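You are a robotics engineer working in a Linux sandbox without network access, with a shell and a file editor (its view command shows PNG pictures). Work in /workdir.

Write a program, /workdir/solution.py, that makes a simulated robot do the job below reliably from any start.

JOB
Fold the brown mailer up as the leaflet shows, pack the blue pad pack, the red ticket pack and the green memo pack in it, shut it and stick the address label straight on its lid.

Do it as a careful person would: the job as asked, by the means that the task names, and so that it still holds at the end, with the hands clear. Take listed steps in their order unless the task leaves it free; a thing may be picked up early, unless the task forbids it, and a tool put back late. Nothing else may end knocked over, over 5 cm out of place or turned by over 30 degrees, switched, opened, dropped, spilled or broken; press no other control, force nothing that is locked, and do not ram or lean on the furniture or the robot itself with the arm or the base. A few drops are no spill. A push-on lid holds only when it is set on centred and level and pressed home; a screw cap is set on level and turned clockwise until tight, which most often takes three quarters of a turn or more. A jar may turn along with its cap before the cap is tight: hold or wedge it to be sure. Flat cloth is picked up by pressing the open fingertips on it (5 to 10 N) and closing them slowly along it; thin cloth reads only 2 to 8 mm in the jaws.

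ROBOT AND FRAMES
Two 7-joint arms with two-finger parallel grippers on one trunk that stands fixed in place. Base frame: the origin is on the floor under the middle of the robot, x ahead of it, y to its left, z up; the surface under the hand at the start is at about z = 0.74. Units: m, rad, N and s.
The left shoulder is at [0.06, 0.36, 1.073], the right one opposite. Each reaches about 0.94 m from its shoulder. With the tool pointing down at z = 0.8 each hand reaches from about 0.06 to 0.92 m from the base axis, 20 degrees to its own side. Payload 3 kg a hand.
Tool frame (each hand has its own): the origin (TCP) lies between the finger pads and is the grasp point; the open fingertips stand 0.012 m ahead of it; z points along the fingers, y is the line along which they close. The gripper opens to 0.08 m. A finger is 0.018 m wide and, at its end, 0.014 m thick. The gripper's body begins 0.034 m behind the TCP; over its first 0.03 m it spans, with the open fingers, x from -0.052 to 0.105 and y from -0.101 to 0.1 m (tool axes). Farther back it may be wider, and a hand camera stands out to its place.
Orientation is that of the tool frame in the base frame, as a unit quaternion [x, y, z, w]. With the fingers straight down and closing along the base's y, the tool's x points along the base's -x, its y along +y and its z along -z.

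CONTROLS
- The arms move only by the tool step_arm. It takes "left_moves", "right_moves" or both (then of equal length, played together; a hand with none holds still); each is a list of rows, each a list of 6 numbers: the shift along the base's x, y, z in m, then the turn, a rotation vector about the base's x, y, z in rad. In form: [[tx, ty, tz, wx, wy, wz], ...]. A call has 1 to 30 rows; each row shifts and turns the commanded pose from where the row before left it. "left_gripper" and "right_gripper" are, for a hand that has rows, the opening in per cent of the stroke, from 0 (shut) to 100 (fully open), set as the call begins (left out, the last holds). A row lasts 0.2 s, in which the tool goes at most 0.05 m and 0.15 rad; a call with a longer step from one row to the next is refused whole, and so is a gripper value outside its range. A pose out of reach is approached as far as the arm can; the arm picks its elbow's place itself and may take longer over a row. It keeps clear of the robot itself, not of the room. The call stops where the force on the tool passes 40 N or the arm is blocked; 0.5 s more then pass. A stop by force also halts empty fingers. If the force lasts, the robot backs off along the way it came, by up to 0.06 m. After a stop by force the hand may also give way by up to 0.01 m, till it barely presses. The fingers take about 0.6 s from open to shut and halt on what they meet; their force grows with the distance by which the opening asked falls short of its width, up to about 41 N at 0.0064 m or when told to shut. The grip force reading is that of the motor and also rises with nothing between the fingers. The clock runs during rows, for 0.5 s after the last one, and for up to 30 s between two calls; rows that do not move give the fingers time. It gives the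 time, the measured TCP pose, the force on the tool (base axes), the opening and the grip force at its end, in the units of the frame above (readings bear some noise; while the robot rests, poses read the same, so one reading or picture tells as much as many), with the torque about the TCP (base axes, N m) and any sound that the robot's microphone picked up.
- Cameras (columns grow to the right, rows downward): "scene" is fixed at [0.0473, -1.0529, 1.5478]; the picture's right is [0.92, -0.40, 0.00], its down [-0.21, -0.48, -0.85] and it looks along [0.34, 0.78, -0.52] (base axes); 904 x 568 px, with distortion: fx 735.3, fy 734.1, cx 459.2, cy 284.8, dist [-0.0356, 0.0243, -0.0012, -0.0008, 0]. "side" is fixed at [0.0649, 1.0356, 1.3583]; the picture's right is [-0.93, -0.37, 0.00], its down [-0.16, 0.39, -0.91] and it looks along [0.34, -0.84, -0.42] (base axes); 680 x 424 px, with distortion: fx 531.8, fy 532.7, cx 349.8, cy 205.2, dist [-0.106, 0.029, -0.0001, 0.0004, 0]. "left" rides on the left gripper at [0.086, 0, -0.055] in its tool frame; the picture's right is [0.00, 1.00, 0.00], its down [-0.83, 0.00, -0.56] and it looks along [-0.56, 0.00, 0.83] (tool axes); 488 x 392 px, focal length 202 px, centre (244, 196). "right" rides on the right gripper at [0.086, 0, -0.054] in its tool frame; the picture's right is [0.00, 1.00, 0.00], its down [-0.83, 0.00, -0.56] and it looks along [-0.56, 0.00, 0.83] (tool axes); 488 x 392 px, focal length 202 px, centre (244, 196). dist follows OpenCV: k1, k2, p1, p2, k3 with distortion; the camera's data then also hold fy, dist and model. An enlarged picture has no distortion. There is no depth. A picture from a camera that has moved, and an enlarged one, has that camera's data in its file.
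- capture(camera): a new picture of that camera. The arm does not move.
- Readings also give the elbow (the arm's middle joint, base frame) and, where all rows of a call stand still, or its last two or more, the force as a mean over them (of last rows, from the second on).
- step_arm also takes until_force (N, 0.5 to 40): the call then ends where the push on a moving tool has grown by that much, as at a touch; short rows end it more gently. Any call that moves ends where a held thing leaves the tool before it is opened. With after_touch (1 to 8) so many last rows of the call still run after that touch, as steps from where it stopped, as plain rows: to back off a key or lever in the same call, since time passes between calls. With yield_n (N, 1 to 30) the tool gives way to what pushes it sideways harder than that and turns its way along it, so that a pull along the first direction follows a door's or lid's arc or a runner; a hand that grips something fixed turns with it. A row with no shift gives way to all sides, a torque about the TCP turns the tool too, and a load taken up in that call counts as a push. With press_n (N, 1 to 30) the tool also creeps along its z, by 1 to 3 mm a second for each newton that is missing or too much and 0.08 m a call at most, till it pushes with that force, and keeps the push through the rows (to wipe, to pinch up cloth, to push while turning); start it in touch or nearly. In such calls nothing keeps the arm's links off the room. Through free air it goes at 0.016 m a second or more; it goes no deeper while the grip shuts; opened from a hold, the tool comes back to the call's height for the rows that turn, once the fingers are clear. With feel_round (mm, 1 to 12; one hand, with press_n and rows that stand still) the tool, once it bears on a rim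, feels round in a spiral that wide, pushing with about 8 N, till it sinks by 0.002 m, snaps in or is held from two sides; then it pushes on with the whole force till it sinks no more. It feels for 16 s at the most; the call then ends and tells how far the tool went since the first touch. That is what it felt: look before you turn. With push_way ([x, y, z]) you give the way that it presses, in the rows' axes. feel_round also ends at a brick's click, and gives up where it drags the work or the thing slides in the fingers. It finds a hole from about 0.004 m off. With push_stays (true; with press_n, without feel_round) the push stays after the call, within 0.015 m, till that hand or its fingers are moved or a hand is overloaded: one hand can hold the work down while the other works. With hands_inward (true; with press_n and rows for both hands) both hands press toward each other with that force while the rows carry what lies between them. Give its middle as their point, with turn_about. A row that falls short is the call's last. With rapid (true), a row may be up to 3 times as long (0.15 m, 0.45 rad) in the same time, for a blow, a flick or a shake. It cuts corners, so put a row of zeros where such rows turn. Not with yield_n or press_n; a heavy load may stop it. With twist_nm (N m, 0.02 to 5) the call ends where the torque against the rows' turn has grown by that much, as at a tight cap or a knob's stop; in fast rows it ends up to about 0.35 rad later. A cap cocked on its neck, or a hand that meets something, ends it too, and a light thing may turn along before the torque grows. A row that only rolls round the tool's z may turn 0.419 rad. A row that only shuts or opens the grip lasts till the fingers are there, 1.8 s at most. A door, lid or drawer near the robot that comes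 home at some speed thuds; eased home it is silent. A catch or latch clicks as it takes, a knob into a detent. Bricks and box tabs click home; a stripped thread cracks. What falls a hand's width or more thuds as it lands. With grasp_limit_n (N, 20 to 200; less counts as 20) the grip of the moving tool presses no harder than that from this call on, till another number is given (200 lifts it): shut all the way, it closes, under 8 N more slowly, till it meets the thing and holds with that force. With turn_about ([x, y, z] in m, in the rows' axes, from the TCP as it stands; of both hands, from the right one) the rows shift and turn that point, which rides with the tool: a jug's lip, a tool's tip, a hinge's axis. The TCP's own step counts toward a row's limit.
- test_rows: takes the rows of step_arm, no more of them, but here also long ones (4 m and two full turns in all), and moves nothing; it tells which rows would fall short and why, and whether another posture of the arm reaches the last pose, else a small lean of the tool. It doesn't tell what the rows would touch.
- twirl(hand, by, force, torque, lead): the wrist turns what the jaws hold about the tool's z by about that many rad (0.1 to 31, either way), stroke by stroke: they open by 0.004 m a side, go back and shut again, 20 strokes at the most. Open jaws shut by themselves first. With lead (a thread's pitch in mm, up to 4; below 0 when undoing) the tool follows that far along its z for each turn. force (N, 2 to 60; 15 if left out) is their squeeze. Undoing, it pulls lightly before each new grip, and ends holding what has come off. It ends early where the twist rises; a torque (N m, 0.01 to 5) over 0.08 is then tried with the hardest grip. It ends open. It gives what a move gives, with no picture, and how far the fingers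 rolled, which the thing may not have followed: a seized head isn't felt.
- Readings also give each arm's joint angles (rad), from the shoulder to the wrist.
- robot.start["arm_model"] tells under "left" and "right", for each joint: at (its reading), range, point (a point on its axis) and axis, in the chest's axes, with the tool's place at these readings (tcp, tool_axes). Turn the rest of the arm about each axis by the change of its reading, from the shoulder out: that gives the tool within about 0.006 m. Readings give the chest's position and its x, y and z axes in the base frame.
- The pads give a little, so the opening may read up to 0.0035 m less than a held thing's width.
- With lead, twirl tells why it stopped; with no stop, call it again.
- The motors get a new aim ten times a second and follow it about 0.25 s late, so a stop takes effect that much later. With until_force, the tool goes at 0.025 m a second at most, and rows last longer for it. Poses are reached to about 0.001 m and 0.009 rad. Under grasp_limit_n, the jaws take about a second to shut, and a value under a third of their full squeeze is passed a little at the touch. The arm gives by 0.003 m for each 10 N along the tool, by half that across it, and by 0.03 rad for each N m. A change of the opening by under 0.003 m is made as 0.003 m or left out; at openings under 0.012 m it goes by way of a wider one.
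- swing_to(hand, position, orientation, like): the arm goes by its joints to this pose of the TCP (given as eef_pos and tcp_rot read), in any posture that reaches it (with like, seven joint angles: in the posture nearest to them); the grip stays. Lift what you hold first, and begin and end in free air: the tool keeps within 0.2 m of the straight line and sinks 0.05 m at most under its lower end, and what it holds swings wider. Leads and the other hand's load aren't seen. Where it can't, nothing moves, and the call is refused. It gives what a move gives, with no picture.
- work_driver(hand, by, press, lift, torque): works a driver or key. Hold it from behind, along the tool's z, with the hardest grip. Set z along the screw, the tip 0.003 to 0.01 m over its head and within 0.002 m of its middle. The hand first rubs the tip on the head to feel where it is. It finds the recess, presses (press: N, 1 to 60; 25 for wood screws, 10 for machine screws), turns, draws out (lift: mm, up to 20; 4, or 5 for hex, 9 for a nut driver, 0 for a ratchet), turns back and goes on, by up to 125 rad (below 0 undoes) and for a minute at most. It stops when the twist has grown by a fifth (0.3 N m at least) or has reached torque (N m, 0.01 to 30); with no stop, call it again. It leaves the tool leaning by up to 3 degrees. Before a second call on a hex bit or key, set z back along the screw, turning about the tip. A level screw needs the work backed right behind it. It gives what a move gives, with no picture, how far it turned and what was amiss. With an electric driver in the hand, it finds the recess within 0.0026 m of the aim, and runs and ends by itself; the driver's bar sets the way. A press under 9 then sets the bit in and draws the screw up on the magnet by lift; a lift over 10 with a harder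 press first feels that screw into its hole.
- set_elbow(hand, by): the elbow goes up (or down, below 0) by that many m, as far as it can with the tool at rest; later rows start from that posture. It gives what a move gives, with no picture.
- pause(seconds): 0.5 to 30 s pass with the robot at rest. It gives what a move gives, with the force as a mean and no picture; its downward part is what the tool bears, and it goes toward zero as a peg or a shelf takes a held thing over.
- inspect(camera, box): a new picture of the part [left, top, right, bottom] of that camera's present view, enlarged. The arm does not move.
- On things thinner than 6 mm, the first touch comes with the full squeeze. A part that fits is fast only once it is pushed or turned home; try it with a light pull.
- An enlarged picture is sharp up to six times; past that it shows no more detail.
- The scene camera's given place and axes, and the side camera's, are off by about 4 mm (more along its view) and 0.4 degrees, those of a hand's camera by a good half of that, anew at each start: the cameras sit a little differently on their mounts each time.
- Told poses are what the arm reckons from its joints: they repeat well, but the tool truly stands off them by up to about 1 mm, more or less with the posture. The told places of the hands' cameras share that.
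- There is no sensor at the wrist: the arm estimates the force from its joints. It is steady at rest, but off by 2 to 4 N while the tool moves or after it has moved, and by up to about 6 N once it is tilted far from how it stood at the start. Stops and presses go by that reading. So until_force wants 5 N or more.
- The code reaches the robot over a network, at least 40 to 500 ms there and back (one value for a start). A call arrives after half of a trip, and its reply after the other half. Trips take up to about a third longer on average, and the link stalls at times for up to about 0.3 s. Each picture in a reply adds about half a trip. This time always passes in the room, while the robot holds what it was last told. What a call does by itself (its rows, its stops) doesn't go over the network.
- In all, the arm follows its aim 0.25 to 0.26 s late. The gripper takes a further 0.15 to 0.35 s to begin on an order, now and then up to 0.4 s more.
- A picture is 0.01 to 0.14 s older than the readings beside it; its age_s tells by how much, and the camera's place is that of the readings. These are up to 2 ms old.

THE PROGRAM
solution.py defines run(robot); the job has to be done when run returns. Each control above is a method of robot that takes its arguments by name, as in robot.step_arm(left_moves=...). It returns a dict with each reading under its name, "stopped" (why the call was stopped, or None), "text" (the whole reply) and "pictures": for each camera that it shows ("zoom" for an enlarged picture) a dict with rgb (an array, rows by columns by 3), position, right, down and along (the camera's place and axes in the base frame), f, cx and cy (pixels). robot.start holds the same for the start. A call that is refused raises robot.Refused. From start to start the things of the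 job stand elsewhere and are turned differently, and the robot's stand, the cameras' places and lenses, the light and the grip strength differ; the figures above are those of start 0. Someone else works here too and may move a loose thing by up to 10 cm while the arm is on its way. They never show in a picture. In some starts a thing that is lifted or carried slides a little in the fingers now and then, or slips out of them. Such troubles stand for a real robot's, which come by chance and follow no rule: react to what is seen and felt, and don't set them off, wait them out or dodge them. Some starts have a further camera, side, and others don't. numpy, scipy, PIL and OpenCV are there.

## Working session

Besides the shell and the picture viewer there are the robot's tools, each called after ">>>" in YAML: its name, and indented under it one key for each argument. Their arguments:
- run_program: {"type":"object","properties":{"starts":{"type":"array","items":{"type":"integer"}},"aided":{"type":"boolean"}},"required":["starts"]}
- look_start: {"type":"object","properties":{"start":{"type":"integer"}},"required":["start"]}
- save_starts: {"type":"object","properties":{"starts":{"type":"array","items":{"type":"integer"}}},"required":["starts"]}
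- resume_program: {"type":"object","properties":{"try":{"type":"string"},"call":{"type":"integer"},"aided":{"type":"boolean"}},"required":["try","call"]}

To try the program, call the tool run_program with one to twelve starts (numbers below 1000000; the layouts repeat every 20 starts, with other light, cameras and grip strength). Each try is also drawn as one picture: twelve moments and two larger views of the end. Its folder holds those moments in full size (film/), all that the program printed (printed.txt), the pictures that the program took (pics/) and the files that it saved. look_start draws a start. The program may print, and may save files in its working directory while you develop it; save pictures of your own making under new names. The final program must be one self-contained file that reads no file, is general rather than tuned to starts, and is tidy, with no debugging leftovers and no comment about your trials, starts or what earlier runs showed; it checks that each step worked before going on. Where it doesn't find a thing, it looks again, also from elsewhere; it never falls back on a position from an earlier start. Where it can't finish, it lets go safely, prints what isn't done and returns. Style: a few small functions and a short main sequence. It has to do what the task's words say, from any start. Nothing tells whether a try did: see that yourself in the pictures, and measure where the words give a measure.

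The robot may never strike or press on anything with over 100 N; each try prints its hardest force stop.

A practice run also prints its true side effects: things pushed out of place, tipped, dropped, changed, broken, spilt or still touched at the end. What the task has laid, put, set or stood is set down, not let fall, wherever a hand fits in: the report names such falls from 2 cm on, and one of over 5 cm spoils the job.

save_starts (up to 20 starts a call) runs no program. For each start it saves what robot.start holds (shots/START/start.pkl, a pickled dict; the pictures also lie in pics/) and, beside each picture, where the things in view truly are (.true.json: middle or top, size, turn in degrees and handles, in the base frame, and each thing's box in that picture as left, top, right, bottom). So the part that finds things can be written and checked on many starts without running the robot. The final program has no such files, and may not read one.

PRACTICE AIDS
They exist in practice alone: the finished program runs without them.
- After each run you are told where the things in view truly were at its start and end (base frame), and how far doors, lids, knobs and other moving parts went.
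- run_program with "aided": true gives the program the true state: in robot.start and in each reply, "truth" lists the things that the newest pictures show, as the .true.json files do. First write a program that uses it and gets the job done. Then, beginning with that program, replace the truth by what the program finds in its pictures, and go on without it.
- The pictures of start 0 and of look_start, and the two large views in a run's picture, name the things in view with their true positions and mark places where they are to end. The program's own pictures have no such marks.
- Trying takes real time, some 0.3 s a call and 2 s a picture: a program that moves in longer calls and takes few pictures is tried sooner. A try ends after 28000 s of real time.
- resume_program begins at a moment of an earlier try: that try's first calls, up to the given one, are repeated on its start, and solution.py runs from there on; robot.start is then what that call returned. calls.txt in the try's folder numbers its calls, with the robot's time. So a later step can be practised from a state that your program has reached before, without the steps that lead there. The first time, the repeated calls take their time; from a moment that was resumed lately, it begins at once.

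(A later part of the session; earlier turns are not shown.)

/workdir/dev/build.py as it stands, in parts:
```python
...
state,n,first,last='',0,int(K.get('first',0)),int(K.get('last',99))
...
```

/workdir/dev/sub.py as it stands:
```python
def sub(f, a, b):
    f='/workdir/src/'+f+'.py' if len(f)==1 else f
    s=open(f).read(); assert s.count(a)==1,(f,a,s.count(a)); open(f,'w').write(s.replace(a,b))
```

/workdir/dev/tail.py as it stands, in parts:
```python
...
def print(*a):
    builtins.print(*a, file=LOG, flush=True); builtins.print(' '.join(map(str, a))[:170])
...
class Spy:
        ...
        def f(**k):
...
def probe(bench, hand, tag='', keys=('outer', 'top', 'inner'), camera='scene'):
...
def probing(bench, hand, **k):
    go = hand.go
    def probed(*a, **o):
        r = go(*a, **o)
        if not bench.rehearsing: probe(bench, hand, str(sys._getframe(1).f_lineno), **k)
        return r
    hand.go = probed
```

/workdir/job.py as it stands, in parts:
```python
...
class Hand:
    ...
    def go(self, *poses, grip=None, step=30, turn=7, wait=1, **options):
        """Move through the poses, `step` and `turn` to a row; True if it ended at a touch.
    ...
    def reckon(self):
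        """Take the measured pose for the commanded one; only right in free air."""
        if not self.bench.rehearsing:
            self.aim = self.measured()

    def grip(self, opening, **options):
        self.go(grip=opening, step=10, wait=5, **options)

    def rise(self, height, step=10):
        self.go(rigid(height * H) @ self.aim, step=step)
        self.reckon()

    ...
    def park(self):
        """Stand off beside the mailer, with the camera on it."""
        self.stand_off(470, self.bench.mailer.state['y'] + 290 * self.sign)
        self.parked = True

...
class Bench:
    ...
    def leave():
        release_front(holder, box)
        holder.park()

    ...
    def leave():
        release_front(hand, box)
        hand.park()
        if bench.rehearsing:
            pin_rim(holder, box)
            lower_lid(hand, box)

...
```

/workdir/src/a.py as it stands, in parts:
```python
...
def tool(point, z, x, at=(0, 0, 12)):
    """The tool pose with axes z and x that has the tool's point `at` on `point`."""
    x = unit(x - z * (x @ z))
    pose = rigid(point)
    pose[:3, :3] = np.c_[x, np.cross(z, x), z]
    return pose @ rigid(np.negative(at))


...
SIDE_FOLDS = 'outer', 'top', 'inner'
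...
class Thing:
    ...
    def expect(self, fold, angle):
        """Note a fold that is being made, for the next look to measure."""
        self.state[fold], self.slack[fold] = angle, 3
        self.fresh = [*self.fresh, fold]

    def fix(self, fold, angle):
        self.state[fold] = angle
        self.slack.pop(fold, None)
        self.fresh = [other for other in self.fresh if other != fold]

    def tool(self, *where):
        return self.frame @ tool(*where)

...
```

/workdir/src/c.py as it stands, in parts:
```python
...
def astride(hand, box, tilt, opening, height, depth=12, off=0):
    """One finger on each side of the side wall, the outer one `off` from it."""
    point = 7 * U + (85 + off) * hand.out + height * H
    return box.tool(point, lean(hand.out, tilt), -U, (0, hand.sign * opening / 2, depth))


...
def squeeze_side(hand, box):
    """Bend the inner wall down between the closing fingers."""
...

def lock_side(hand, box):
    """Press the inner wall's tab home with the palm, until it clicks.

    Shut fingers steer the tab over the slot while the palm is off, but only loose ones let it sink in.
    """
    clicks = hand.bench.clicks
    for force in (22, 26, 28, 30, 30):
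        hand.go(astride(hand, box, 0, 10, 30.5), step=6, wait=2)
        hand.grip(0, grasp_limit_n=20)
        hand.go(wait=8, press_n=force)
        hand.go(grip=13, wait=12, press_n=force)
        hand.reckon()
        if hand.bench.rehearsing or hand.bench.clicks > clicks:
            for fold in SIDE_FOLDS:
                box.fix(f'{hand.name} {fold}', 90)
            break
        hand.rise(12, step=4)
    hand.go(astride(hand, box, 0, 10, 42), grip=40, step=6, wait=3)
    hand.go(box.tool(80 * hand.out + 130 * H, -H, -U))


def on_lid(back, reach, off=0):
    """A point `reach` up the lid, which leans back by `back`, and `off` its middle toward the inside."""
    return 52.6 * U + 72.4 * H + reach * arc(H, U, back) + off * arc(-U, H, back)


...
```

```bash
cd /workdir; cat src/b.py | sed -n 60,330p
```

```text
    def follow(self, joints, pose):
        """The next postures on the way and their balls, with their margins.

        The margins are those to the joints' limits, to a singularity and to the robot's mast.
        """
        joints, jacobian = self.toward(joints, pose)
        balls = self.balls(joints)
        to_limits = np.minimum(joints - self.limits[:, 0], self.limits[:, 1] - joints)
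        to_singularity = np.linalg.svd(jacobian, compute_uv=False)[:, -1]
        to_mast = np.linalg.norm(balls[:, ELBOW, :2] - MAST, axis=1) - 190
        return joints, balls, np.c_[to_limits / 0.3, to_singularity / 50, to_mast / 60]

    def balls(self, joints):
        """The middles of the balls that fill the forearm and the hand."""
        tcp, turn, points, axes = self.forward(joints)
        wrist, elbow, bulge = points[:, 4], points[:, 3], -self.sign * axes[:, 5]
        links = [wrist + 75 * bulge, 0.7 * wrist + 0.3 * elbow + 60 * bulge,
                 0.44 * wrist + 0.56 * elbow, elbow, wrist]
        return np.concatenate([np.stack(links, 1), tcp[:, None] + HAND_BALLS[:, :3] @ turn.swapaxes(1, 2)], 1)

    def stretch(self, poses, places, least=240):
        """For each of a thing's places, how far the poses in its axes take the wrist out of easy reach."""
        flanges = poses[:, :3, 3] - FLANGE * poses[:, :3, 2]
        few = np.unique(np.rint(flanges / 20), axis=0, return_index=True)[1]
        flanges, tcps = (spread_over(places, points[few]) for points in (flanges, poses[:, :3, 3]))
        arms = flanges - self.points[0]
        along = (arms * (tcps - flanges)).sum(2) / FLANGE
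        reach = np.hypot(along, np.sqrt(np.abs((arms ** 2).sum(2) - along ** 2)) - WRIST_OFFSET)
        return np.maximum(reach.max(1) - 675, 0) + np.maximum(least - reach.min(1), 0)


def room_between(first, second):
    """The margin between two arms' balls, for each pair of their postures; the hands may come close."""
    links = len(LINK_RADII)
    gaps = cdist(first.reshape(-1, 3), second.reshape(-1, 3)).reshape(len(first), len(RADII), len(second), -1)
    gaps -= RADII[:, None, None] + RADII
    return (np.minimum(gaps[:, :links].min((1, 3)), gaps[..., :links].min((1, 3))) - 10) / 50


def gripper_solids(opening):
    """The fingers and the palm, in the tool's axes."""
    finger = np.r_[prism(oblong(-10, 10, 0, 14), -34, 13), prism(oblong(-12, 12, 0, 27), -34, -22)] + opening / 2 * V
    return finger, finger * (1, -1, 1), prism(oblong(-21, 21, -101, 101), -45, -34)


def strain(margins):
    return np.clip(1 - margins, 0, 3) ** 2


def upright(pose, share=1.0):
    """The pose turned by a share of the way to pointing straight down."""
    axis = np.cross(pose[:3, 2], -H)
    angle = np.degrees(np.arccos(np.clip(-pose[2, 2], -1, 1)))
    return moved(pose, turn=np.clip(share, 0, 1) * angle * axis / (np.linalg.norm(axis) + 1e-9))


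class Hand:
    """One hand. `aim` is its commanded pose; during a rehearsal its moves only go into the script."""

    def __init__(self, bench, name, sign):
        self.bench, self.name, self.sign, self.out = bench, name, sign, sign * V
        start = bench.robot.start
        self.arm = Arm(start['arm_model'][name], np.array(start['chest position']), sign)
        self.mount, self.table_colour = np.zeros(6), None
        self.parked = self.has_label = False
        self.push = None
        self.aim = self.measured()

    @property
    def other(self):
        return self.bench.right if self is self.bench.left else self.bench.left

    def reading(self, what):
        return np.array(self.bench.readings[f'{self.name}_{what}'])

    def measured(self):
        turn = Rotation.from_quat(self.reading('tcp_rot')).as_rotvec(degrees=True)
        return rigid(1000 * self.reading('eef_pos') - TABLE, turn)

    def holds(self, least, most):
        return self.bench.rehearsing or least < 1000 * self.reading('gripper_width') < most

    def view(self, hiding=()):
        picture = self.bench.robot.capture(camera=self.name)['pictures'][self.name]
        if self.table_colour is None:
            self.table_colour = table_colour(picture['rgb'])
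        own = [placed(self.measured(), solid) for solid in gripper_solids(1000 * self.reading('gripper_width'))]
        return View(picture, self.table_colour, self.mount, [*own, *hiding])

    def sees(self, thing):
        return self.bench.rehearsing or showing(thing, [self.view()]) > 0.3

    def rows(self, poses, step, turn_step):
        """Rows that lead through the poses, each with the index of the pose it heads for."""
        rows = []
        for i, (start, end) in enumerate(zip([self.aim, *poses], poses)):
            count, shift, turn = steps_between(start, end, step, turn_step)
            rows += [(i, [*shift / 1000, *np.radians(turn)])] * count
        return rows

    def play(self, poses, grip, step, turn, wait, options):
        """Send the rows; returns why they were stopped, if they were, and the poses that are left."""
        rows = self.rows(poses, step, turn) + [(len(poses) - 1, [0] * 6)] * wait
        opening = {} if grip is None else {f'{self.name}_gripper': min(grip / 0.8, 100)}
        self.bench.last_moved = self
        for first in range(0, len(rows), 30):
            batch = rows[first:first + 30]
            reply = self.bench.call('step_arm', **{f'{self.name}_moves': [row for _, row in batch]},
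                                    **(opening if first == 0 else {}), **options)
            if reply['stopped'] or 'out of reach' in reply['text']:
                self.aim = self.measured()
                nearest = min(range(batch[0][0], batch[-1][0] + 1),
                              key=lambda i: np.linalg.norm(poses[i][:3, 3] - self.aim[:3, 3]))
                return reply['stopped'] or 'out of reach', poses[nearest:]
        self.aim = poses[-1]
        return None, ()

    def go(self, *poses, grip=None, step=30, turn=7, wait=1, **options):
        """Move through the poses, `step` and `turn` to a row; True if it ended at a touch.

        It goes on where card leaves the fingers, and after one jolt to a slow or to a resting hand.
        """
        poses, self.parked, self.push = poses or (self.aim,), False, None
        if self.bench.rehearsing:
            self.bench.script += [(self, pose, False) for pose in traced([self.aim, *poses])]
            self.aim = poses[-1]
            return True
        jolts = 0
        while True:
            why, poses = self.play(poses, grip, step, turn, wait, options)
            if not why:
                return False
            jolt, own = 'passed its limit' in why, f'({self.other.name} hand)' not in why
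            jolts += jolt
            if jolt:
                self.other.renew_push()
            if own and ('press_n' in options or 'as much as was asked' in why or (jolt and 'until_force' in options)):
                return True
            if not ('left the tool' in why or (jolt and jolts == 1 and (step <= 15 or not own))):
                self.bench.last_moved = self
                raise Trouble(f'{self.name} hand: {why}')

    def reckon(self):
        """Take the measured pose for the commanded one; only right in free air."""
        if not self.bench.rehearsing:
            self.aim = self.measured()

    def grip(self, opening, **options):
        self.go(grip=opening, step=10, wait=5, **options)

    def rise(self, height, step=10):
        self.go(rigid(height * H) @ self.aim, step=step)
        self.reckon()

    def touch(self, pose, above=7, force=6):
        """Come down on something that is expected at the pose."""
        self.go(rigid(above * H) @ pose, step=10)
        beyond = 0 if self.bench.rehearsing else 9
        if not self.go(rigid(-beyond * H) @ pose, step=2, wait=0, until_force=force):
            raise Trouble(f'{self.name} hand: nothing under the fingers')

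    def press(self, force):
        self.go(wait=8, press_n=force, push_way=[0, 0, -1], push_stays=True)
        self.push = force

    def renew_push(self):
        """Press again after a stop by force, which ends a lasting push."""
        if self.push:
            self.aim = self.measured()
            self.press(self.push)

    def heading(self, pose):
        """How far the tool's x is turned outward from the robot, on the side the wrist can turn."""
        x = upright(pose)[:3, 0]
        return (np.degrees(np.arctan2(x @ self.out, -x[0])) + 125) % 360 - 125

    def travel(self, pose, grip=None, height=200):
        """Go up, over and down to the pose."""
        height = max(height, pose[2, 3])
        start, end = (upright(moved(p, max(height - p[2, 3], 0) * H), (height - p[2, 3]) / 200)
                      for p in (self.aim, pose))
        way = [start, end, pose]
        if abs(self.heading(start) - self.heading(end)) > 120:
            heading = (self.heading(start) + self.heading(end)) / 2
            way.insert(1, tool((start + end)[:3, 3] / 2, -H, arc(-U, self.out, heading), (0, 0, 0)))
        self.go(*way, grip=grip, step=45, turn=8)
        self.reckon()

    def stand_off(self, x, y):
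        self.travel(tool((x, y, 260), lean(self.out, 12), self.out), grip=80)

    def park(self):
        """Stand off beside the mailer, with the camera on it."""
        self.stand_off(470, self.bench.mailer.state['y'] + 290 * self.sign)
        self.parked = True

    def look_at(self, thing):
        """Bring the camera over the thing, as far as the hand can on its own side of the mailer."""
        x, y, _ = thing.place
        self.stand_off(np.clip(x, 400, 560), self.sign * max(self.sign * y + 60,
                                                             self.sign * self.bench.mailer.state['y'] + 200))

    def look_down(self):
        place = self.bench.mailer.state
        self.travel(tool((place['x'] - 50, place['y'] + 190 * self.sign, 270), lean(U, 24), -U), height=290)

    def strains(self, postures, script):
        """How hard the script is from each posture, if the other hand takes its best ones whenever it is free to."""
        other = self.other
        joints = {self: postures, other: other.reading('joint angles')[None]}
        balls = {hand: hand.arm.balls(joints[hand]) for hand in joints}
        margins = {hand: np.ones((1, 1)) for hand in joints}
        total, room = 0, np.ones((1, 1))

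        def least_of_other():
            return (strain(room) + strain(margins[other]).sum(1)).min(1)

        for hand, pose, free in script:
            if free and hand is self:
                break
            if free:
                total += least_of_other()
                joints[other], margins[other], room = other.arm.postures(pose), np.ones((1, 1)), 1
            joints[hand], balls[hand], present = hand.arm.follow(joints[hand], pose)
            margins[hand] = np.minimum(margins[hand], present)
            room = np.minimum(room, room_between(balls[self], balls[other]))
        return total + least_of_other() + strain(margins[self]).sum(1)

    def take_posture(self, scripts):
        """Swing, in place, to the posture that is best for the easiest of the scripts; returns which that is."""
        postures = np.r_[self.arm.postures(self.aim), [self.reading('joint angles')]]
        strains = np.array([self.strains(postures, script) + 0.1 * rank for rank, script in enumerate(scripts)])
        sure = 0.3 * strains[:, :-3] + 0.4 * strains[:, 1:-2] + 0.3 * strains[:, 2:-1]
        easiest, best = np.unravel_index((sure + 1e-3 * np.abs(postures[1:-2, 0])).argmin(), sure.shape)
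        nearest = np.abs(postures[1:-2] - postures[-1]).max(1).argmin()
        if max(strains[easiest, -1], sure[easiest, nearest]) > sure.min() + 0.02:
            self.bench.call('swing_to', hand=self.name, like=list(postures[best + 1]),
                            position=list((self.aim[:3, 3] + TABLE) / 1000),
                            orientation=list(Rotation.from_matrix(self.aim[:3, :3]).as_quat()))
            self.reckon()
        return easiest
```

```bash
cd /workdir; for r in runs/102_*; do echo $r; grep -E " L |click" $r/log.txt | awk '{ if ($0 ~ /click/) printf "CLICK(%s) ", $2; else if ($3 ~ /^P/) printf "%s:%s,%s,%s ", $3,$4,$5,$6; else if ($5 ~ /w(39|40|41)/ && substr($4,2)+0>100) printf "\n"}' | head -3 | cut -c1-260; done; grep -c "squeeze_side  \['heard" runs/09[57]*/log.txt | grep -v ":0"
```

```text
runs/102_start120
P22:z29.3,w9.5,F22 CLICK(lock_side) P22:z27.7,w13.3,F22 
P22:z30.5,w9.1,F22 P22:z30.1,w12.9,F21 CLICK(lock_side) P26:z29.1,w9.5,F27 P26:z27.8,w13.3,F24 
runs/102_start121
CLICK(lock_side) P22:z28.6,w9.5,F21 P22:z27.7,w13.5,F22 
P22:z29.0,w9.3,F21 CLICK(lock_side) P22:z27.2,w13.4,F23 
runs/102_start122
CLICK(lock_side) P22:z29.3,w9.5,F21 P22:z27.6,w13.5,F22 
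P22:z29.5,w9.5,F21 CLICK(lock_side) P22:z28.1,w13.5,F23 
runs/102_start123
P22:z30.1,w9.2,F22 CLICK(lock_side) P22:z27.8,w13.5,F23 
P22:z30.2,w9.2,F21 CLICK(lock_side) P22:z28.2,w13.5,F20 
runs/102_start124
P22:z30.6,w9.1,F22 P22:z29.9,w12.9,F23 CLICK(lock_side) P26:z28.7,w9.5,F27 P26:z27.9,w13.6,F25 
P22:z30.2,w9.1,F22 P22:z29.6,w12.9,F22 CLICK(lock_side) P26:z29.5,w9.5,F25 P26:z27.3,w13.3,F26 
runs/102_start125
P22:z29.8,w9.3,F22 CLICK(lock_side) P22:z27.8,w13.3,F22 
P22:z29.8,w9.3,F21 CLICK(lock_side) P22:z27.6,w13.3,F21 
runs/102_start126
P22:z30.5,w9.2,F22 P22:z30.2,w13.2,F24 P26:z29.6,w9.5,F26 CLICK(lock_side) P26:z28.0,w13.5,F25 
P22:z30.8,w9.0,F22 CLICK(lock_side) P22:z27.9,w12.7,F14 
runs/102_start127
CLICK(squeeze_side) P22:z29.0,w9.5,F22 P22:z27.8,w13.4,F21 P26:z29.5,w9.5,F25 P26:z27.7,w13.4,F4 P28:z30.5,w9.5,F28 P28:z27.8,w13.4,F3 P30:z29.8,w9.5,F30 P30:z27.8,w13.4,F4 P30:z30.0,w9.5,F28 P30:z27.7,w13.4,F2 
P22:z29.3,w9.5,F21 P22:z27.7,w19.7,F2 P26:z29.9,w9.5,F26 P26:z27.8,w13.4,F2 P28:z30.0,w9.5,F27 P28:z27.8,w13.4,F5 P30:z29.2,w9.5,F30 P30:z27.6,w13.4,F4 P30:z29.5,w9.5,F29 P30:z27.8,w13.4,F3 
P22:z30.3,w9.6,F23 P22:z27.5,w13.2,F22 P26:z30.1,w9.5,F23 P26:z28.0,w13.4,F3 P28:z29.7,w9.5,F26 P28:z27.8,w13.4,F3 P30:z30.1,w9.5,F31 P30:z27.9,w13.4,F3 P30:z28.8,w9.5,F30 P30:z27.8,w13.4,F30 
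runs/102_start128
P22:z30.2,w9.3,F22 P22:z29.9,w13.3,F22 CLICK(lock_side) P26:z28.4,w9.4,F25 P26:z27.8,w13.4,F26 
P22:z30.6,w9.1,F20 CLICK(lock_side) P22:z28.0,w13.1,F23 
runs/102_start129
P22:z29.9,w9.2,F22 CLICK(lock_side) P22:z27.5,w13.2,F23 
P22:z30.3,w9.1,F22 P22:z29.8,w13.1,F22 P26:z30.5,w9.3,F26 CLICK(lock_side) P26:z27.7,w13.3,F25 
runs/102_start130
CLICK(lock_side) P22:z28.8,w9.4,F21 P22:z27.6,w13.4,F23 
P22:z31.0,w9.0,F22 P22:z30.0,w13.3,F21 CLICK(lock_side) P26:z29.2,w9.4,F26 P26:z27.6,w13.4,F27 
runs/102_start135
CLICK(lock_side) P22:z28.7,w9.4,F23 P22:z27.6,w13.4,F22 
P22:z29.9,w9.1,F22 CLICK(lock_side) P22:z27.7,w13.1,F21 
```

```bash
cd /workdir; cat src/d.py
```

```text
# --------------------------------------------------------------------- stages

PLACES = np.mgrid[330:620:12, -200:201:12, -30:31:7.5].reshape(3, -1).T.astype(float)


def shifts(box):
    """The places that the mailer can be dragged to."""
    return box.place + np.mgrid[-150:151:4, -150:151:10, :1].reshape(3, -1).T


def crease(hand, stroke, fold, least, most):
    """Make a fold with the stroke, unless it is there already, and see that it stays within these angles."""
    bench, box = hand.bench, hand.bench.mailer
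    if least <= box.state[fold] <= most and not bench.rehearsing:
        return
    try:
        perform(hand, lambda: (stroke(hand, box), hand.park()))
    finally:
        box.expect(fold, (least + most) / 2)
    bench.locate(box)
    bench.check(least <= box.state[fold] <= most, f'the fold "{fold}" stands at {box.state[fold]:.0f} degrees')


def while_held(holder, hold, work, liked, **needs):
    """Take hold of the mailer, slide it to where there is room for the work, and do that."""
    bench, box = holder.bench, holder.bench.mailer
    bench.locate_all()
    place = bench.best_place(lambda: (hold(holder, box), work()), liked, PLACES, **needs)

    def action():
        hold(holder, box)
        carry(holder, box, **place)
        holder.other.park()
        bench.locate(box)
        work()

    perform(holder, action)


def drag_to(hand, top, work, liked, **needs):
    """Drag the mailer, by its face at the height `top`, to where there is room for the work."""
    bench, box = hand.bench, hand.bench.mailer
    bench.locate_all()
    for _ in range(5):
        place = bench.best_place(work, (*liked, box.state['yaw']), shifts(box), **needs)
        if abs(place['x'] - box.state['x']) < 6 and abs(place['y'] - box.state['y']) < 25:
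            return
        perform(hand, lambda: drag(hand, box, place, top))


def move_pack(hand, pack, put):
    """Pick the pack up, with whichever grip is easiest, and `put(along, tilt)` it somewhere, or else back."""
    def move(along, tilt):
        fetch(hand, pack, along, tilt)
        origin = dict(pack.state)
        try:
            put(along, tilt)
        except Trouble:
            if is_held(hand, pack):
                hand.rise(110)
                set_down(hand, pack, along, tilt, origin)
            raise
        hand.park()

    perform(hand, *[partial(move, along, tilt) for tilt in (15, 0, -15) for along in (U, -U)])


def make_room(bench):
    """Set aside the packs that lie where the mailer is going to be while it is still wide."""
    hand = bench.left
    bench.locate(*bench.packs)
    bench.claimed = footprint([])
    bench.rehearse(lambda: (raise_front_wall(bench), raise_back_wall(bench), close_side(bench, hand)))
    for pack in bench.packs:
        if (grown(bench.claimed, 5) & footprint(pack.solids(pack.frame))).any():
            place = bench.spare_place(pack)
            move_pack(hand, pack, lambda along, tilt: set_down(hand, pack, along, tilt, place))
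            bench.locate(pack)


def raise_front_wall(bench):
    box, hand, holder = bench.mailer, bench.right, bench.left

    def pinned(u, force, stroke, least, most):
        pin(holder, box, u * U + 15 * holder.out, U, 42, -U, force)
        crease(hand, stroke, 'front', least, most)
        holder.rise(40)

    def work():
        hand.park()
        if box.state['front'] < 14:
            pinned(0, 12, lift_front_wall, 14, 48)
        pinned(33, 16, fold_front_wall, 68, 98)
        holder.park()

    drag_to(holder, CARD, lambda: (work(), hold_front(hand, box)), (460, 30))
    perform(holder, work)


def find_lie(bench):
    """With its back wall part way up, the mailer may rest on its base or have tipped over onto its lid."""
    box, views = bench.mailer, [hand.view() for hand in bench.hands]

    def agreement(lie):
        trial = copy(box)
        trial.state = {**box.state, **lie}
        return fit(trial, views)

    box.fresh = []
    lies = [dict(back=fold, pitch=fold * (fold < 35)) for fold in (0, 8, 16, 24, 32, 42, 55, 68, 80)]
    box.state.update(max(lies, key=agreement))


def raise_back_wall(bench):
    box, hand, holder = bench.mailer, bench.left, bench.right

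    def pin_side():
        release_front(holder, box)
        pin(holder, box, 180 * holder.out, holder.out, 24, holder.out, grip=50)

    def start():
        if box.state['back'] < 20:
            box.slack['back'] = 3
            break_back_crease(holder, box)
        reach_under_tuck(hand, box)
        box.expect('back', 38)
        pin_side()
        box.expect('back', 79)
        sweep_back_wall(hand, box)
        hand.park()

    def work():
        if box.state['back'] < 60:
            perform(hand, start)
            bench.locate(box)
            bench.check(box.state['back'] > 60, 'the back wall did not come up')
        else:
            pin_side()
        box.state['back'] = min(box.state['back'], 78)
        crease(hand, crease_back_wall, 'back', 79, 93)
        unpin(holder)

    if 'back' in box.slack:
        find_lie(bench)
    if box.state['pitch'] > 4:
        perform(holder, lambda: (hold_front(holder, box), carry(holder, box, pitch=0), work()))
    else:
        while_held(holder, hold_front, work, (470, 20, 13))


def close_side(bench, hand):
    """Turn both ears in and roll the side wall over them."""
    box, holder, outer = bench.mailer, hand.other, f'{hand.name} outer'
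    first = box.state[f'{holder.name} top'] < 45

    def back_ear(hand, box):
        carry(holder, box, pitch=20)
        fold_back_ear(hand, box)
        hand.park()
        carry(holder, box, pitch=0)
        box.expect('back', box.state['back'])

    def leave():
        release_front(holder, box)
        holder.park()

    def roll():
        try:
            (raise_side if box.state[outer] < 25 else catch_side)(hand, box)
        finally:
            for fold in SIDE_FOLDS:
                box.expect(f'{hand.name} {fold}', 55)
        squeeze_side(hand, box)
        if not first:
            leave()
        lock_side(hand, box)
        hand.park()
        bench.check(box.state[outer] == 90, f'the {hand.name} side wall did not lock')

    def work():
        crease(hand, back_ear, f'{hand.name} back ear', 60, 120)
        crease(hand, fold_front_ear, f'{hand.name} front ear', 60, 120)
        if first and box.state[outer] < 25:
            perform(hand, lambda: (nudge_back_wall(hand, box), hand.park()))
        perform(hand, roll)
        if first:
            leave()

    if box.state[outer] != 90:
        while_held(holder, hold_front, work, (525, 20 - 40 * hand.sign, -3 + 4 * hand.sign))
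    for ear in ('front ear', 'back ear'):
        box.fix(f'{hand.name} {ear}', 90)
    box.state.update(front=89, back=89)
    box.slack.update(lid=3, tuck=4)


def fold_lid_flaps(bench, hand):
    """Fold the hand's wing in; after the second wing, lay the lid back."""
    box, holder = bench.mailer, hand.other

    def lay_back(hand, box):
        open_lid(hand, box)
        box.expect('tuck', 60)

    def work():
        crease(hand, fold_wing, f'{hand.name} wing', 60, 124)
        box.fix(f'{hand.name} wing', 92)
        if box.state[f'{holder.name} wing'] > 45:
            crease(hand, lay_back, 'lid', -75, -39)
        release_side(holder, box)
        holder.park()

    while_held(holder, hold_side, work, (510, 40 * hand.sign, -7 * hand.sign))


def put_in(hand, pack, floor):
    bench, box = hand.bench, hand.bench.mailer

    def put(_, tilt):
        stow(hand, box, pack, floor, tilt)
        bench.check(hand.sees(pack), f'the {pack.name} is not in the mailer')

    bench.locate(box, others=[pack])
    move_pack(hand, pack, put)


def pack_up(bench):
    box, hand, holder = bench.mailer, bench.left, bench.right

    def leave():
        release_front(hand, box)
        hand.park()
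        if bench.rehearsing:
            pin_rim(holder, box)
            lower_lid(hand, box)

    def work():
        pin_rim(holder, box)
        for count, pack in enumerate(bench.packs):
            if not pack.state['z']:
                put_in(hand, pack, CARD + count * PACK_HEIGHT)
        unpin(holder)

    while_held(hand, hold_front, leave, (500, -30, 0), pack_room=85)
    perform(holder, work)


def shut_lid(bench):
    box, hand, holder = bench.mailer, bench.left, bench.right

    def shut(hand, box):
        tuck_in(hand, box)
        box.fix('tuck', 90)

    def work():
        pin_rim(holder, box)
        bench.locate(box)
        if box.state['lid'] < -39:
            perform(hand, lambda: (nudge_wing(hand, box), hand.park()))
        if box.state['lid'] < 60:
            crease(hand, lower_lid, 'lid', 16, 50)
        crease(hand, shut, 'lid', 86, 96)
        unpin(holder)

    bench.locate(box)
    perform(holder, work)


def bring_label(bench):
    """Peel the label off, lay it straight on the lid and tack it there."""
    box, label, hand, helper = bench.mailer, bench.label, bench.right, bench.left

    def carry_over():
        hand.go(corner_grip(label_spot(box), HOVER + 60 * H), step=20)
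        bench.locate(box)
        hand.go(corner_grip(label_spot(box), HOVER), step=12, wait=2)

    def lay():
        frame = straighten_label(hand, label, box)
        lay_label(hand, frame)
        label.put(label_spot(box))
        hand.has_label = False
        tack_label(helper, label.frame)
        leave_label(hand, frame)
        hand.park()
        unpin(helper)

    def stick():
        carry_over()
        perform(helper, lay)

    def bring():
        peel(hand, label)
        bench.check(not helper.sees(label), 'the label stays on its feeder')
        hand.has_label = True
        stick()

    if hand.has_label:
        stick()
    elif label.state['z'] == LABEL_HEIGHT:
        bench.locate(box, label)
        apron = placed(label.frame, prism(oblong(-140, 0, -200, 60), 0, 0))
        drag_to(helper, RIM, lambda: (carry_over(), lay_label(hand, label_spot(box))), (500, 0), keep_off=[apron])
        perform(hand, bring)


def press_label(bench):
    box, label, hand = bench.mailer, bench.label, bench.left
    bench.locate(box, label)
    perform(hand, lambda: (smooth_label(hand, label.frame), hand.park()))
    bench.locate(box, label)
    shift, turn = twist(label.frame, label_spot(box))
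    bench.check(np.abs(shift).max() < 15 and abs(turn[2]) < 5, 'the label is not straight on the lid')
    bench.check(box.state['lid'] > 86, 'the lid has come open')


STAGES = [
    ('find the things', Bench.survey),
    ('make room', make_room),
    ('raise the front wall', raise_front_wall),
    ('raise the back wall', raise_back_wall),
    ('close the left side', lambda bench: close_side(bench, bench.left)),
    ('close the right side', lambda bench: close_side(bench, bench.right)),
    ('fold the right wing', lambda bench: fold_lid_flaps(bench, bench.right)),
    ('fold the left wing and the tuck', lambda bench: fold_lid_flaps(bench, bench.left)),
    ('put the packs in', pack_up),
    ('shut the lid', shut_lid),
    ('lay the label on the lid', bring_label),
    ('press the label down', press_label),
]


def succeeds(bench, name, stage):
    """Try a stage up to five times; each try takes up what is left of it."""
    for _ in range(5):
        try:
            stage(bench)
            return True
        except Trouble as trouble:
            print(f'{name}: {trouble}')
            bench.let_go()
    return False


def run(robot):
    bench = Bench(robot)
    for index, (name, stage) in enumerate(STAGES):
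        if not succeeds(bench, name, stage):
            bench.right.has_label = False
            bench.let_go()
            print('not done:', '; '.join(name for name, _ in STAGES[index:]))
            return
    print('done')
```

```bash
cd /workdir; export OMP_NUM_THREADS=1 OPENBLAS_NUM_THREADS=1; python - <<'EOF'
import sys
sys.path.insert(0,'dev')
from sub import sub
s=open('src/c.py').read()
old=s[s.index('def lock_side(hand, box):'):s.index('def on_lid(back, reach, off=0):')]
new='''def lock_side(hand, box, has_clicked):
    """Press the inner wall's tab home with the palm, until it has clicked.

    Shut fingers steer the tab over the slot while the palm is off, but only loose ones let it sink in.
    They must not let go of a wall that is home while they push, or the palm would drop on it.
    """
    for force in (22, 26, 28, 30, 30):
        if has_clicked():
            break
        hand.go(astride(hand, box, 0, 10, 30.5), step=6, wait=2)
        hand.grip(0, grasp_limit_n=20)
        hand.go(wait=8, press_n=force)
        jolted = not has_clicked() and hand.go(grip=13, wait=12, press_n=force)
        hand.reckon()
        hand.rise(12, step=4)
        if jolted:
            break
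    hand.go(astride(hand, box, 0, 10, 32), grip=13, step=6, wait=4)
    hand.go(astride(hand, box, 0, 10, 17), step=1.5, wait=0, until_force=18)
    hand.go(astride(hand, box, 0, 10, 42), grip=40, step=6, wait=3)
    hand.go(box.tool(80 * hand.out + 130 * H, -H, -U))


'''
sub('c', old, new)
sub('d', '''        try:
            (raise_side if box.state[outer] < 25 else catch_side)(hand, box)
        finally:
            for fold in SIDE_FOLDS:
                box.expect(f'{hand.name} {fold}', 55)
        squeeze_side(hand, box)
        if not first:
            leave()
        lock_side(hand, box)
        hand.park()
''', '''        def has_clicked():
            return bench.rehearsing or bench.clicks > clicks

        clicks = bench.clicks
        try:
            (raise_side if box.state[outer] < 25 else catch_side)(hand, box)
            squeeze_side(hand, box)
            if not first:
                leave()
            lock_side(hand, box, has_clicked)
        finally:
            for fold in SIDE_FOLDS:
                if has_clicked():
                    box.fix(f'{hand.name} {fold}', 90)
                else:
                    box.expect(f'{hand.name} {fold}', 55)
        hand.park()
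''')
EOF
grep -n "count" src/a.py | head; cat dev/e.py | head -30; cat dev/build.py
```

```text
3:Lengths are in mm and angles in degrees, and heights count from the table top.
79:    count = int(max(np.linalg.norm(shift) / step, np.linalg.norm(turn) / turn_step)) + 1
80:    return count, shift / count, turn / count
87:        count, shift, turn = steps_between(start, end, 15, 3)
88:        poses += [moved(start, k * shift, k * turn) for k in range(1, count + 1)]
234:    What the solids `hiding` cover counts as no colour.
421:    count, parts = cv2.connectedComponents(grown(shrunk(seen, 3), 3).astype(np.uint8))
422:    sizes = np.bincount(parts.ravel(), minlength=2)
def SETUP(bench):
    box, hand = bench.mailer, bench.left
    hand.parked = False; bench.right.parked = False
    K = ('outer', 'top', 'inner')
    probing(bench, hand, keys=K)
    hand.rise(12, step=4)
    lock_side(hand, box)
"""python dev/build.py [run first] [last=N] [at=CALL] [x=extra.py] [v=1]: solution.py with dev hooks"""
import sys,glob,base64,pickle
A=[a for a in sys.argv[1:] if '=' not in a]; K=dict(a.split('=',1) for a in sys.argv[1:] if '=' in a)
job=''.join(open(f'/workdir/src/{c}.py').read() for c in 'abcd'); open('/workdir/job.py','w').write(job)
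state,n,first,last='',0,int(K.get('first',0)),int(K.get('last',99))
if A:
    first=int(A[1]); f=glob.glob(f'/workdir/runs/{A[0]}*/state{first}.pkl')[0]; S=pickle.load(open(f,'rb'))
    if 'at' in K:
        S['n']=int(K['at'])
        for L in pickle.load(open(f.replace(f'state{first}','looks'),'rb')):
            for t in S['things']:
                if L['n']<=int(K.get('look',S['n'])) and L['before']['name']==t['name']: t['state'],t['slack']=L['after'],L['before']['slack']
    n=S['n']; state=base64.b64encode(pickle.dumps(S)).decode(); print('resume at call',n)
    first=int(K.get('first',first))
open('/workdir/solution.py','w').write(job+f'\nSTATE,BASE_CALL,FIRST,LAST,VERBOSE={state!r},{n},{first},{last},{K.get("v",0)}\n'+open('/workdir/dev/tail.py').read()+(open(K['x']).read() if 'x' in K else ''))
```

```bash
cd /workdir; grep -n "== 8" -A60 runs/102_start124/log.txt | cut -c1-200 | head -90; sed -n 1,30p runs/102_start124/log.txt | cut -c1-200
```

```text
111:== 8 put the packs in #326 842s cpu 52
112- #328 842s locate_all brown [511.9  40.8  -7.2] q1.00 s0.82 
113- #328 842s locate_all blue [631.1 340.6  31.4] q0.73 s0.83
114- #328 842s locate_all red [628.2 240.   -1.4] q0.72 s0.75
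115- #328 842s locate_all green [442.5 351.4  55.2] q1.00 s0.58
116-  place [498. -32.   0.]
117- #332 850s hold_front brown [511.7  40.7  -7.1] q1.00 s0.77 
118- #339 863s action brown [498.5 -31.8   0.2] q1.00 s0.64 
119- #346 882s pin_rim brown [498.8 -30.7  -0.2] q1.00 s0.70 
120-   #348 pin_rim touch [3, 2] 
121- #351 890s put_in brown [498.7 -30.1  -0.2] q1.00 s0.59 
122- #351 890s put_in blue [633.5 337.6  31. ] q1.00 s0.50
123- #355 898s fetch blue [634.4 337.7  31.4] q1.00 s0.75
124-   #359 stow stopped in row 7 (left hand): the held thing left the tool; the commanded pose is now the  []
125-put the packs in: the blue pad pack is not in the fingers
126- #369 929s locate_all brown [508.5 -26.1  -0.5] q0.99 s0.80 
127- #369 929s locate_all blue [634.9 331.7  38.6] q0.82 s0.25
128- #369 929s locate_all red [628.3 240.1  -0.9] q0.86 s0.67
129- #369 929s locate_all green [442.9 350.6  54.7] q1.00 s0.33
130-  place [498. -32.   0.]
131- #373 936s hold_front brown [508.5 -26.   -0.5] q1.00 s0.80 
132- #380 949s action brown [497.  -31.4  -0.2] q1.00 s0.66 
133- #386 965s pin_rim brown [498.  -29.5  -0.3] q1.00 s0.70 
134-   #388 pin_rim touch [2, 2] 
135- #391 972s put_in brown [497.9 -29.   -0.3] q0.97 s0.61 
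136- #391 972s put_in blue [631.4 333.2  39.5] q0.59 s0.33
137- #395 981s fetch blue NOT FOUND [631.4 333.2  39.5] q0.38 s0.00
138- #398 987s fetch blue [580.7 289.7  36.9] q0.91 s0.75
139- #401 992s fetch blue NOT FOUND [580.7 289.7  36.9] q0.45 s0.58
140- #404 998s fetch blue [579.3 289.8  36.9] q0.87 s0.75
141- #407 1003s fetch blue NOT FOUND [579.3 289.8  36.9] q0.40 s0.50
142- #410 1008s fetch blue [580.1 288.9  35.9] q0.86 s0.75
143- #413 1013s fetch blue NOT FOUND [580.1 288.9  35.9] q0.40 s0.54
144- #416 1019s fetch blue [579.3 290.   37.2] q0.88 s0.67
145-put the packs in: the blue pad pack does not stay in place
146-   #417 let_go right F [-4.1 -0.4 17. ]
147- #421 1028s locate_all brown [515.2 -26.4   0.2] q0.99 s0.77 
148- #421 1028s locate_all blue [580.  289.4  36.2] q0.87 s0.75
149- #421 1028s locate_all red [628.2 240.5  -0.7] q0.88 s0.67
150- #421 1028s locate_all green [443.  350.8  54.5] q1.00 s0.33
151-  place [498. -32.   0.]
152- #425 1036s hold_front brown [515.  -26.7   0.1] q1.00 s0.77 
153- #432 1049s action brown [499.  -32.5   0.3] q0.99 s0.62 
154- #438 1065s pin_rim brown [499.5 -31.1  -0.2] q1.00 s0.70 
155-   #440 pin_rim touch [3, 3] 
156- #443 1072s put_in brown [499.6 -30.3  -0. ] q0.99 s0.61 
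157- #443 1072s put_in blue [579.6 290.   37.2] q0.91 s0.67
158- #447 1081s fetch blue NOT FOUND [579.6 290.   37.2] q0.50 s0.50
159- #450 1086s fetch blue [580.  289.6  37. ] q0.92 s0.75
160- #453 1091s fetch blue NOT FOUND [580.  289.6  37. ] q0.48 s0.50
161- #456 1096s fetch blue [580.  289.6  36.9] q0.92 s0.75
162- #459 1101s fetch blue NOT FOUND [580.  289.6  36.9] q0.41 s0.50
163- #462 1107s fetch blue [579.4 289.8  37.2] q0.91 s0.67
164- #465 1112s fetch blue NOT FOUND [579.4 289.8  37.2] q0.39 s0.50
165- #468 1117s fetch blue [580.2 289.3  36.6] q0.91 s0.75
166-put the packs in: the blue pad pack does not stay in place
167- #473 1126s locate_all brown [503.7 -26.3   0.5] q0.99 s0.77 
168- #473 1126s locate_all blue [579.1 290.2  37.2] q0.72 s0.67
169- #473 1126s locate_all red [628.3 240.6  -0.5] q0.87 s0.67
170- #473 1126s locate_all green [442.2 351.3  55.8] q1.00 s0.33
171-  place [498. -32.   0.]
== 0 find the things #0 0s cpu 0
 #12 24s survey blue [633.3 337.1  31.1] q0.79 s0.67
 #12 24s survey red [628.  238.7  -1.7] q0.88 s0.75
 #12 24s survey green [443.6 351.1  55.6] q1.00 s0.75
 #12 24s survey white [ 631.9 -225.1    8.6] q0.93 s1.00 slope0 pitch0 z76
== 1 make room #12 24s cpu 14
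 #14 24s make_room blue [632.8 337.9  30.2] q0.98 s0.67
 #14 24s make_room red [628.1 239.9  -1. ] q0.85 s0.75
 #14 24s make_room green [443.2 351.5  55.2] q1.00 s0.58
== 2 raise the front wall #14 24s cpu 18
 #16 24s locate_all brown [525.3   3.   13.2] q0.99 s1.00 
 #16 24s locate_all blue [632.8 337.9  30.2] q0.98 s0.67
 #16 24s locate_all red [628.1 240.   -1. ] q0.83 s0.75
 #16 24s locate_all green [443.2 351.6  55.2] q1.00 s0.58
  place [435.3  23.   13.2]
 #19 48s drag brown [525.3   2.7  13.3] q0.90 s0.80 
   #21 drag touch [3, 2] stopped in row 6 (left hand): the force on the tool changed by as much as was asked; the commanded p
   #23 drag stopped in row 29 (left hand): the force on the tool passed its limit at 40 N (the reading []
 #27 68s drag brown [428.7  15.6  13. ] q0.99 s0.98 
  place [438.7  25.6  13. ]
 #30 74s drag brown [428.6  15.6  13. ] q0.95 s0.88 
   #32 drag touch [2, 1] stopped in row 6 (left hand): the force on the tool changed by as much as was asked; the commanded p
 #38 89s drag brown [439.2  22.3  12.7] q1.00 s0.98 
  place [437.2  22.3  12.7]
 #42 99s pin brown [438.9  22.2  12.7] q0.95 s0.75 
   #44 pin touch [2, 1] stopped in row 7 (left hand): the force on the tool changed by as much as was asked; the commanded p
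   #49 lift_front_wall touch [10, 2] stopped in row 11 (right hand): the force on the tool changed by as much as was asked; the commanded
 #56 133s crease brown [442.5  22.8  13.5] q0.83 s0.77 front=24
 #60 139s pin brown [442.4  22.6  13.5] q0.90 s0.80 
   #62 pin touch [3, 2] 
```

```bash
cd /workdir; export OMP_NUM_THREADS=1 OPENBLAS_NUM_THREADS=1; sed -i 's/    count, parts = cv2.connectedComponents(grown(shrunk(seen, 3), 3)/    _, parts = cv2.connectedComponents(grown(shrunk(seen, 3), 3)/' src/a.py; sed -n 415,426p src/a.py; cat > dev/e.py <<'EOF'
def SETUP(bench):
    global lock_side
    inner = lock_side
    def lock_side(hand, box, has_clicked):
        if bench.rehearsing: return inner(hand, box, has_clicked)
        probe(bench, hand, 'before')
        probing(bench, hand)
        try: inner(hand, box, has_clicked)
        finally: del hand.go
EOF
python dev/build.py 102_start127 4 last=6 x=dev/e.py; ls runs/102_start124 runs/102_start124/pics | head -40; ls runs/102_start124/pics | tail -5
```

```text
    outside, inside = (cv2.distanceTransform(part.astype(np.uint8), cv2.DIST_L2, 5) for part in (~mask, mask))
    return CELL * np.clip(outside - inside, -100, 100)


def bare_table(views):
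    seen = np.any([view.shows('table', GRID) for view in views], axis=0)
    _, parts = cv2.connectedComponents(grown(shrunk(seen, 3), 3).astype(np.uint8))
    sizes = np.bincount(parts.ravel(), minlength=2)
    return (parts > 0) & (sizes[parts] > 300)


def thinned(balls):
resume at call 204
runs/102_start124:
calls.txt
film
film.png
log.txt
looks.pkl
pics
printed.txt
solution.py
state0.pkl
state1.pkl
state2.pkl
state3.pkl
state4.pkl
state5.pkl
state6.pkl
state7.pkl
state8.pkl

runs/102_start124/pics:
000_left.json
000_left.png
000_right.json
000_right.png
000_scene.json
000_scene.png
000_side.json
000_side.png
002_right.json
002_right.png
005_left.json
005_left.png
008_right.json
008_right.png
010_right.json
010_right.png
013_left.json
013_left.png
015_left.json
015_left.png
626_left.png
628_right.json
628_right.png
629_left.json
629_left.png
```

>>> resume_program:
  try: "102_start127"
  call: 204
  aided: true

```text
start 127: the program ran to its end; ended at 812 s after 180 calls; force stops 0; side effects: none; picture: runs/103_start127/film.png
truly, at the start (base frame, m): brown mailer middle [0.492, -0.128, 0.741], turned -91.0 degrees; blue pad pack middle [0.752, 0.134, 0.748], turned 48.0 degrees; brown mailer inside top [0.496, -0.128, 0.743], turned -91.0 degrees; red ticket pack middle [0.393, 0.155, 0.748], turned 97.0 degrees; green memo pack middle [0.542, 0.174, 0.748], turned 7.0 degrees; address label middle [0.59, -0.323, 0.816], turned -101.0 degrees; brown mailer right outer wall middle [0.49, -0.247, 0.741], turned to -0.0 degrees (shut 90.0, open 0.0); brown mailer right front ear middle [0.405, -0.23, 0.741], turned to -0.0 degrees (shut 90.0, open 0.0); brown mailer right wall top middle [0.489, -0.286, 0.741], turned to -0.0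 degrees (shut 90.0, open 0.0); brown mailer right inner wall middle [0.489, -0.324, 0.741], turned to -0.0 degrees (shut 90.0, open 0.0); brown mailer right back ear middle [0.576, -0.232, 0.741], turned to 0.0 degrees (shut 90.0, open 0.0); brown mailer front wall middle [0.405, -0.127, 0.741], turned to 0.0 degrees (shut 90.0, open 0.0); brown mailer back wall middle [0.579, -0.129, 0.741], turned to -0.0 degrees (shut 90.0, open 0.0); label feeder middle [0.642, -0.333, 0.777], turned -101.0 degrees; brown mailer right lid wing middle [0.662, -0.229, 0.741], turned to 0.0 degrees (shut 90.0, open 0.0); brown mailer left inner wall middle [0.494, 0.067, 0.741], turned to -0.0 degrees (shut 90.0, open 0.0)
truly, at the end (base frame, m): brown mailer middle [0.526, 0.076, 0.741], turned -96.0 degrees; blue pad pack middle [0.72, 0.221, 0.748], turned -45.0 degrees; brown mailer inside top [0.53, 0.076, 0.743], turned -96.0 degrees; red ticket pack middle [0.452, 0.261, 0.748], turned -179.0 degrees; green memo pack middle [0.59, 0.25, 0.748], turned -89.0 degrees; address label middle [0.59, -0.323, 0.816], turned -101.0 degrees; brown mailer right lid wing middle [0.57, -0.027, 0.862], turned to -1.4 degrees (shut 90.0, open 0.0); brown mailer left lid wing middle [0.591, 0.168, 0.862], turned to -1.3 degrees (shut 90.0, open 0.0); brown mailer right wall top middle [0.518, -0.004, 0.813], turned to 89.2 degrees (shut 90.0, open 0.0); brown mailer left wall top middle [0.535, 0.156, 0.813], turned to 89.8 degrees (shut 90.0, open 0.0); label feeder middle [0.642, -0.333, 0.777], turned -101.0 degrees; brown mailer tuck flap middle [0.579, 0.07, 0.944], turned to 6.5 degrees (shut 90.0, open 0.0); brown mailer left front ear middle [0.506, 0.159, 0.776], turned to 89.5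 degrees (shut 90.0, open 0.0); brown mailer right outer wall middle [0.517, -0.007, 0.777], turned to 89.6 degrees (shut 90.0, open 0.0); brown mailer right front ear middle [0.489, 0.0, 0.776], turned to 89.6 degrees (shut 90.0, open 0.0); brown mailer left outer wall middle [0.535, 0.159, 0.777], turned to 89.6 degrees (shut 90.0, open 0.0)
truly, parts that move: brown mailer right outer wall turns from 90 (shut) to 0 (open) degrees: -0 at the start, -0 to 90.4 on the way, 89.6 at the end; brown mailer right front ear turns from 90 (shut) to 0 (open) degrees: -0 at the start, -9.6 to 155.3 on the way, 89.6 at the end; brown mailer right wall top turns from 90 (shut) to 0 (open) degrees: -0 at the start, -0.4 to 99.1 on the way, 89.2 at the end; brown mailer right inner wall turns from 90 (shut) to 0 (open) degrees: -0 at the start, -0 to 119.3 on the way, 90.2 at the end; brown mailer right back ear turns from 90 (shut) to 0 (open) degrees: 0 at the start, -22 to 166 on the way, 89.9 at the end; brown mailer front wall turns from 90 (shut) to 0 (open) degrees: 0 at the start, 0 to 139.7 on the way, 89.3 at the end; brown mailer back wall turns from 90 (shut) to 0 (open) degrees: -0 at the start, -0 to 145.8 on the way, 89.2 at the end; brown mailer right lid wing turns from 90 (shut) to 0 (open) degrees: 0 at the start, -12.7 to 0.3 on the way, -1.4 at the end
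29.7  90 70 108 b84 f89 t0 [1 0 2] w13.3 g0 [-6  0 21] 
#270 674 tab75.2,2.9 tip80.4,32.0  90 69 109 b84 f90 t0 [1 0 2] w13.3 g0 [-1 -1  1] 
#272 1259 tab75.2,2.9 tip79.9,30.4  90 69 109 b84 f90 t0 [1 0 2] w13.3 g0 [-3 -1  1] 
#274 671 tab76.9,2.8 tip79.7,30.3  90 70 110 b84 f90 t0 [0 0 2] w9.2 g27 [-2 -1  2] 
#276 1261 tab76.9,2.7 tip79.3,30.5  90 70 110 b84 f90 t0 [1 0 2] w9.2 g27 [-9  6 25] 
#278 1262 tab73.8,2.8 tip77.3,29.7  90 70 107 b84 f90 t0 [ 1 -1  2] w13.2 g0 [-7  4 28] 
#280 674 tab73.6,2.9 tip79.4,30.0  90 70 107 b84 f90 t0 [1 0 2] w13.2 g0 [-1  1  4] 
#282 1259 tab73.5,3.0 tip80.3,30.2  90 70 108 b84 f90 t0 [0 0 2] w13.4 g1 [-1 -1  3] 
#284 671 tab76.9,2.5 tip80.1,30.2  90 73 107 b84 f89 t0 [1 0 2] w9.4 g18 [-2 -2  3] 
#286 1261 tab77.1,1.5 tip79.4,28.6  90 81 99 b85 f89 t0 [1 0 2] w9.5 g18 [-7  4 27] CLICK
#288 674 tab77.1,1.5 tip80.4,29.3  90 82 98 b85 f89 t0 [0 0 2] w9.5 g18 [-2 -1  2] 
#290 1267 tab75.7,1.5 tip80.1,32.5  90 82 98 b86 f90 t0 [ 1 -1  2] w13.4 g0 [-3 -1  1] 
#292 1268 tab75.9,0.6 tip78.9,27.8  90 90 90 b86 f89 t0 [ 2 -1  2] w13.4 g0 [-4  0  3] 
#294 1269 tab75.9,0.6 tip80.8,41.5  90 90 90 b87 f89 t0 [ 2 -1  2] w40.6 g0 [-2 -1  2] 
#296 1270 tab75.9,0.6 tip81.4,129.4  90 90 90 bnan f90 t0 [ 1 -1  2] w40.6 g0 [-1 -2  2] 
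#357 before tab77.0,3.0 tip78.1,32.7  90 68 112 b87 f89 t1 [4 3 3] w11.8 g37 [-1 -2  6] 
#359 1259 tab77.0,3.8 tip79.8,30.6  90 60 119 b87 f89 t0 [3 1 2] w8.9 g42 [-1 -1  0] 
#361 671 tab76.9,3.8 tip79.8,30.6  90 60 119 b87 f89 t0 [3 1 2] w9.0 g22 [ 0 -1  0] 
#363 1261 tab76.9,3.6 tip78.8,30.5  90 62 117 b87 f89 t0 [4 1 1] w9.0 g21 [-5 -6 22] 
#365 1262 tab70.7,3.0 tip77.0,29.6  90 70 105 b87 f89 t0 [4 1 1] w13.4 g1 [-7 -4 24] 
#367 674 tab70.9,3.1 tip79.9,29.8  90 71 104 b87 f89 t0 [ 4 -1  2] w13.3 g1 [-1  0 -1] 
#369 1259 tab70.7,3.1 tip80.0,30.7  90 71 104 b88 f89 t1 [ 4 -1  2] w13.3 g1 [0 0 1] 
#371 671 tab76.9,2.8 tip79.9,30.5  90 70 110 b88 f89 t1 [4 0 2] w9.2 g20 [-1  0  1] 
#373 1261 tab77.0,1.7 tip78.4,28.7  90 80 100 b87 f89 t0 [6 1 1] w9.4 g21 [-6 -5 25] CLICK
#375 674 tab77.1,1.6 tip80.2,29.4  90 80 100 b87 f89 t1 [4 0 2] w9.4 g21 [-1 -1  1] 
#377 1267 tab75.7,1.7 tip79.4,32.3  90 80 99 b89 f89 t0 [6 0 1] w13.4 g0 [-2  0 -1] 
#379 1268 tab75.7,0.6 tip78.5,27.6  90 89 90 b89 f89 t0 [6 0 1] w13.4 g0 [-1  0  2] 
#381 1269 tab75.7,0.6 tip81.4,41.9  90 89 90 b89 f89 t0 [6 0 1] w40.4 g0 [ 0  0 -1] 
#383 1270 tab75.7,0.6 tip81.5,129.7  90 89 90 b89 f89 t0 [6 0 1] w40.4 g0 [ 0 -2  0] 
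END #384 812s cpu 10
```

```bash
cd /workdir; ls runs/102_start124/pics | grep png | awk -F_ '$1>350 && $1<405' | tr '\n' ' '; python - <<'EOF'
import cv2, glob, numpy as np
fs=[f for f in sorted(glob.glob('runs/102_start124/pics/*_left.png')) if 350<int(f.split('/')[-1][:3])<405]
print(fs)
ims=[cv2.putText(cv2.imread(f),f.split('/')[-1],(5,20),0,0.6,(0,0,255),2) for f in fs]
ims=ims[:12]
while len(ims)%4: ims.append(ims[0]*0)
cv2.imwrite('pics/a.png',np.vstack([np.hstack(ims[i:i+4]) for i in range(0,len(ims),4)]))
EOF
```

```text
351_right.png 352_left.png 360_right.png 361_left.png 370_right.png 371_left.png 376_right.png 377_left.png 380_right.png 381_left.png 387_right.png 388_left.png 394_right.png 395_left.png 400_right.png 401_left.png 404_right.png ['runs/102_start124/pics/352_left.png', 'runs/102_start124/pics/361_left.png', 'runs/102_start124/pics/371_left.png', 'runs/102_start124/pics/377_left.png', 'runs/102_start124/pics/381_left.png', 'runs/102_start124/pics/388_left.png', 'runs/102_start124/pics/395_left.png', 'runs/102_start124/pics/401_left.png']
```

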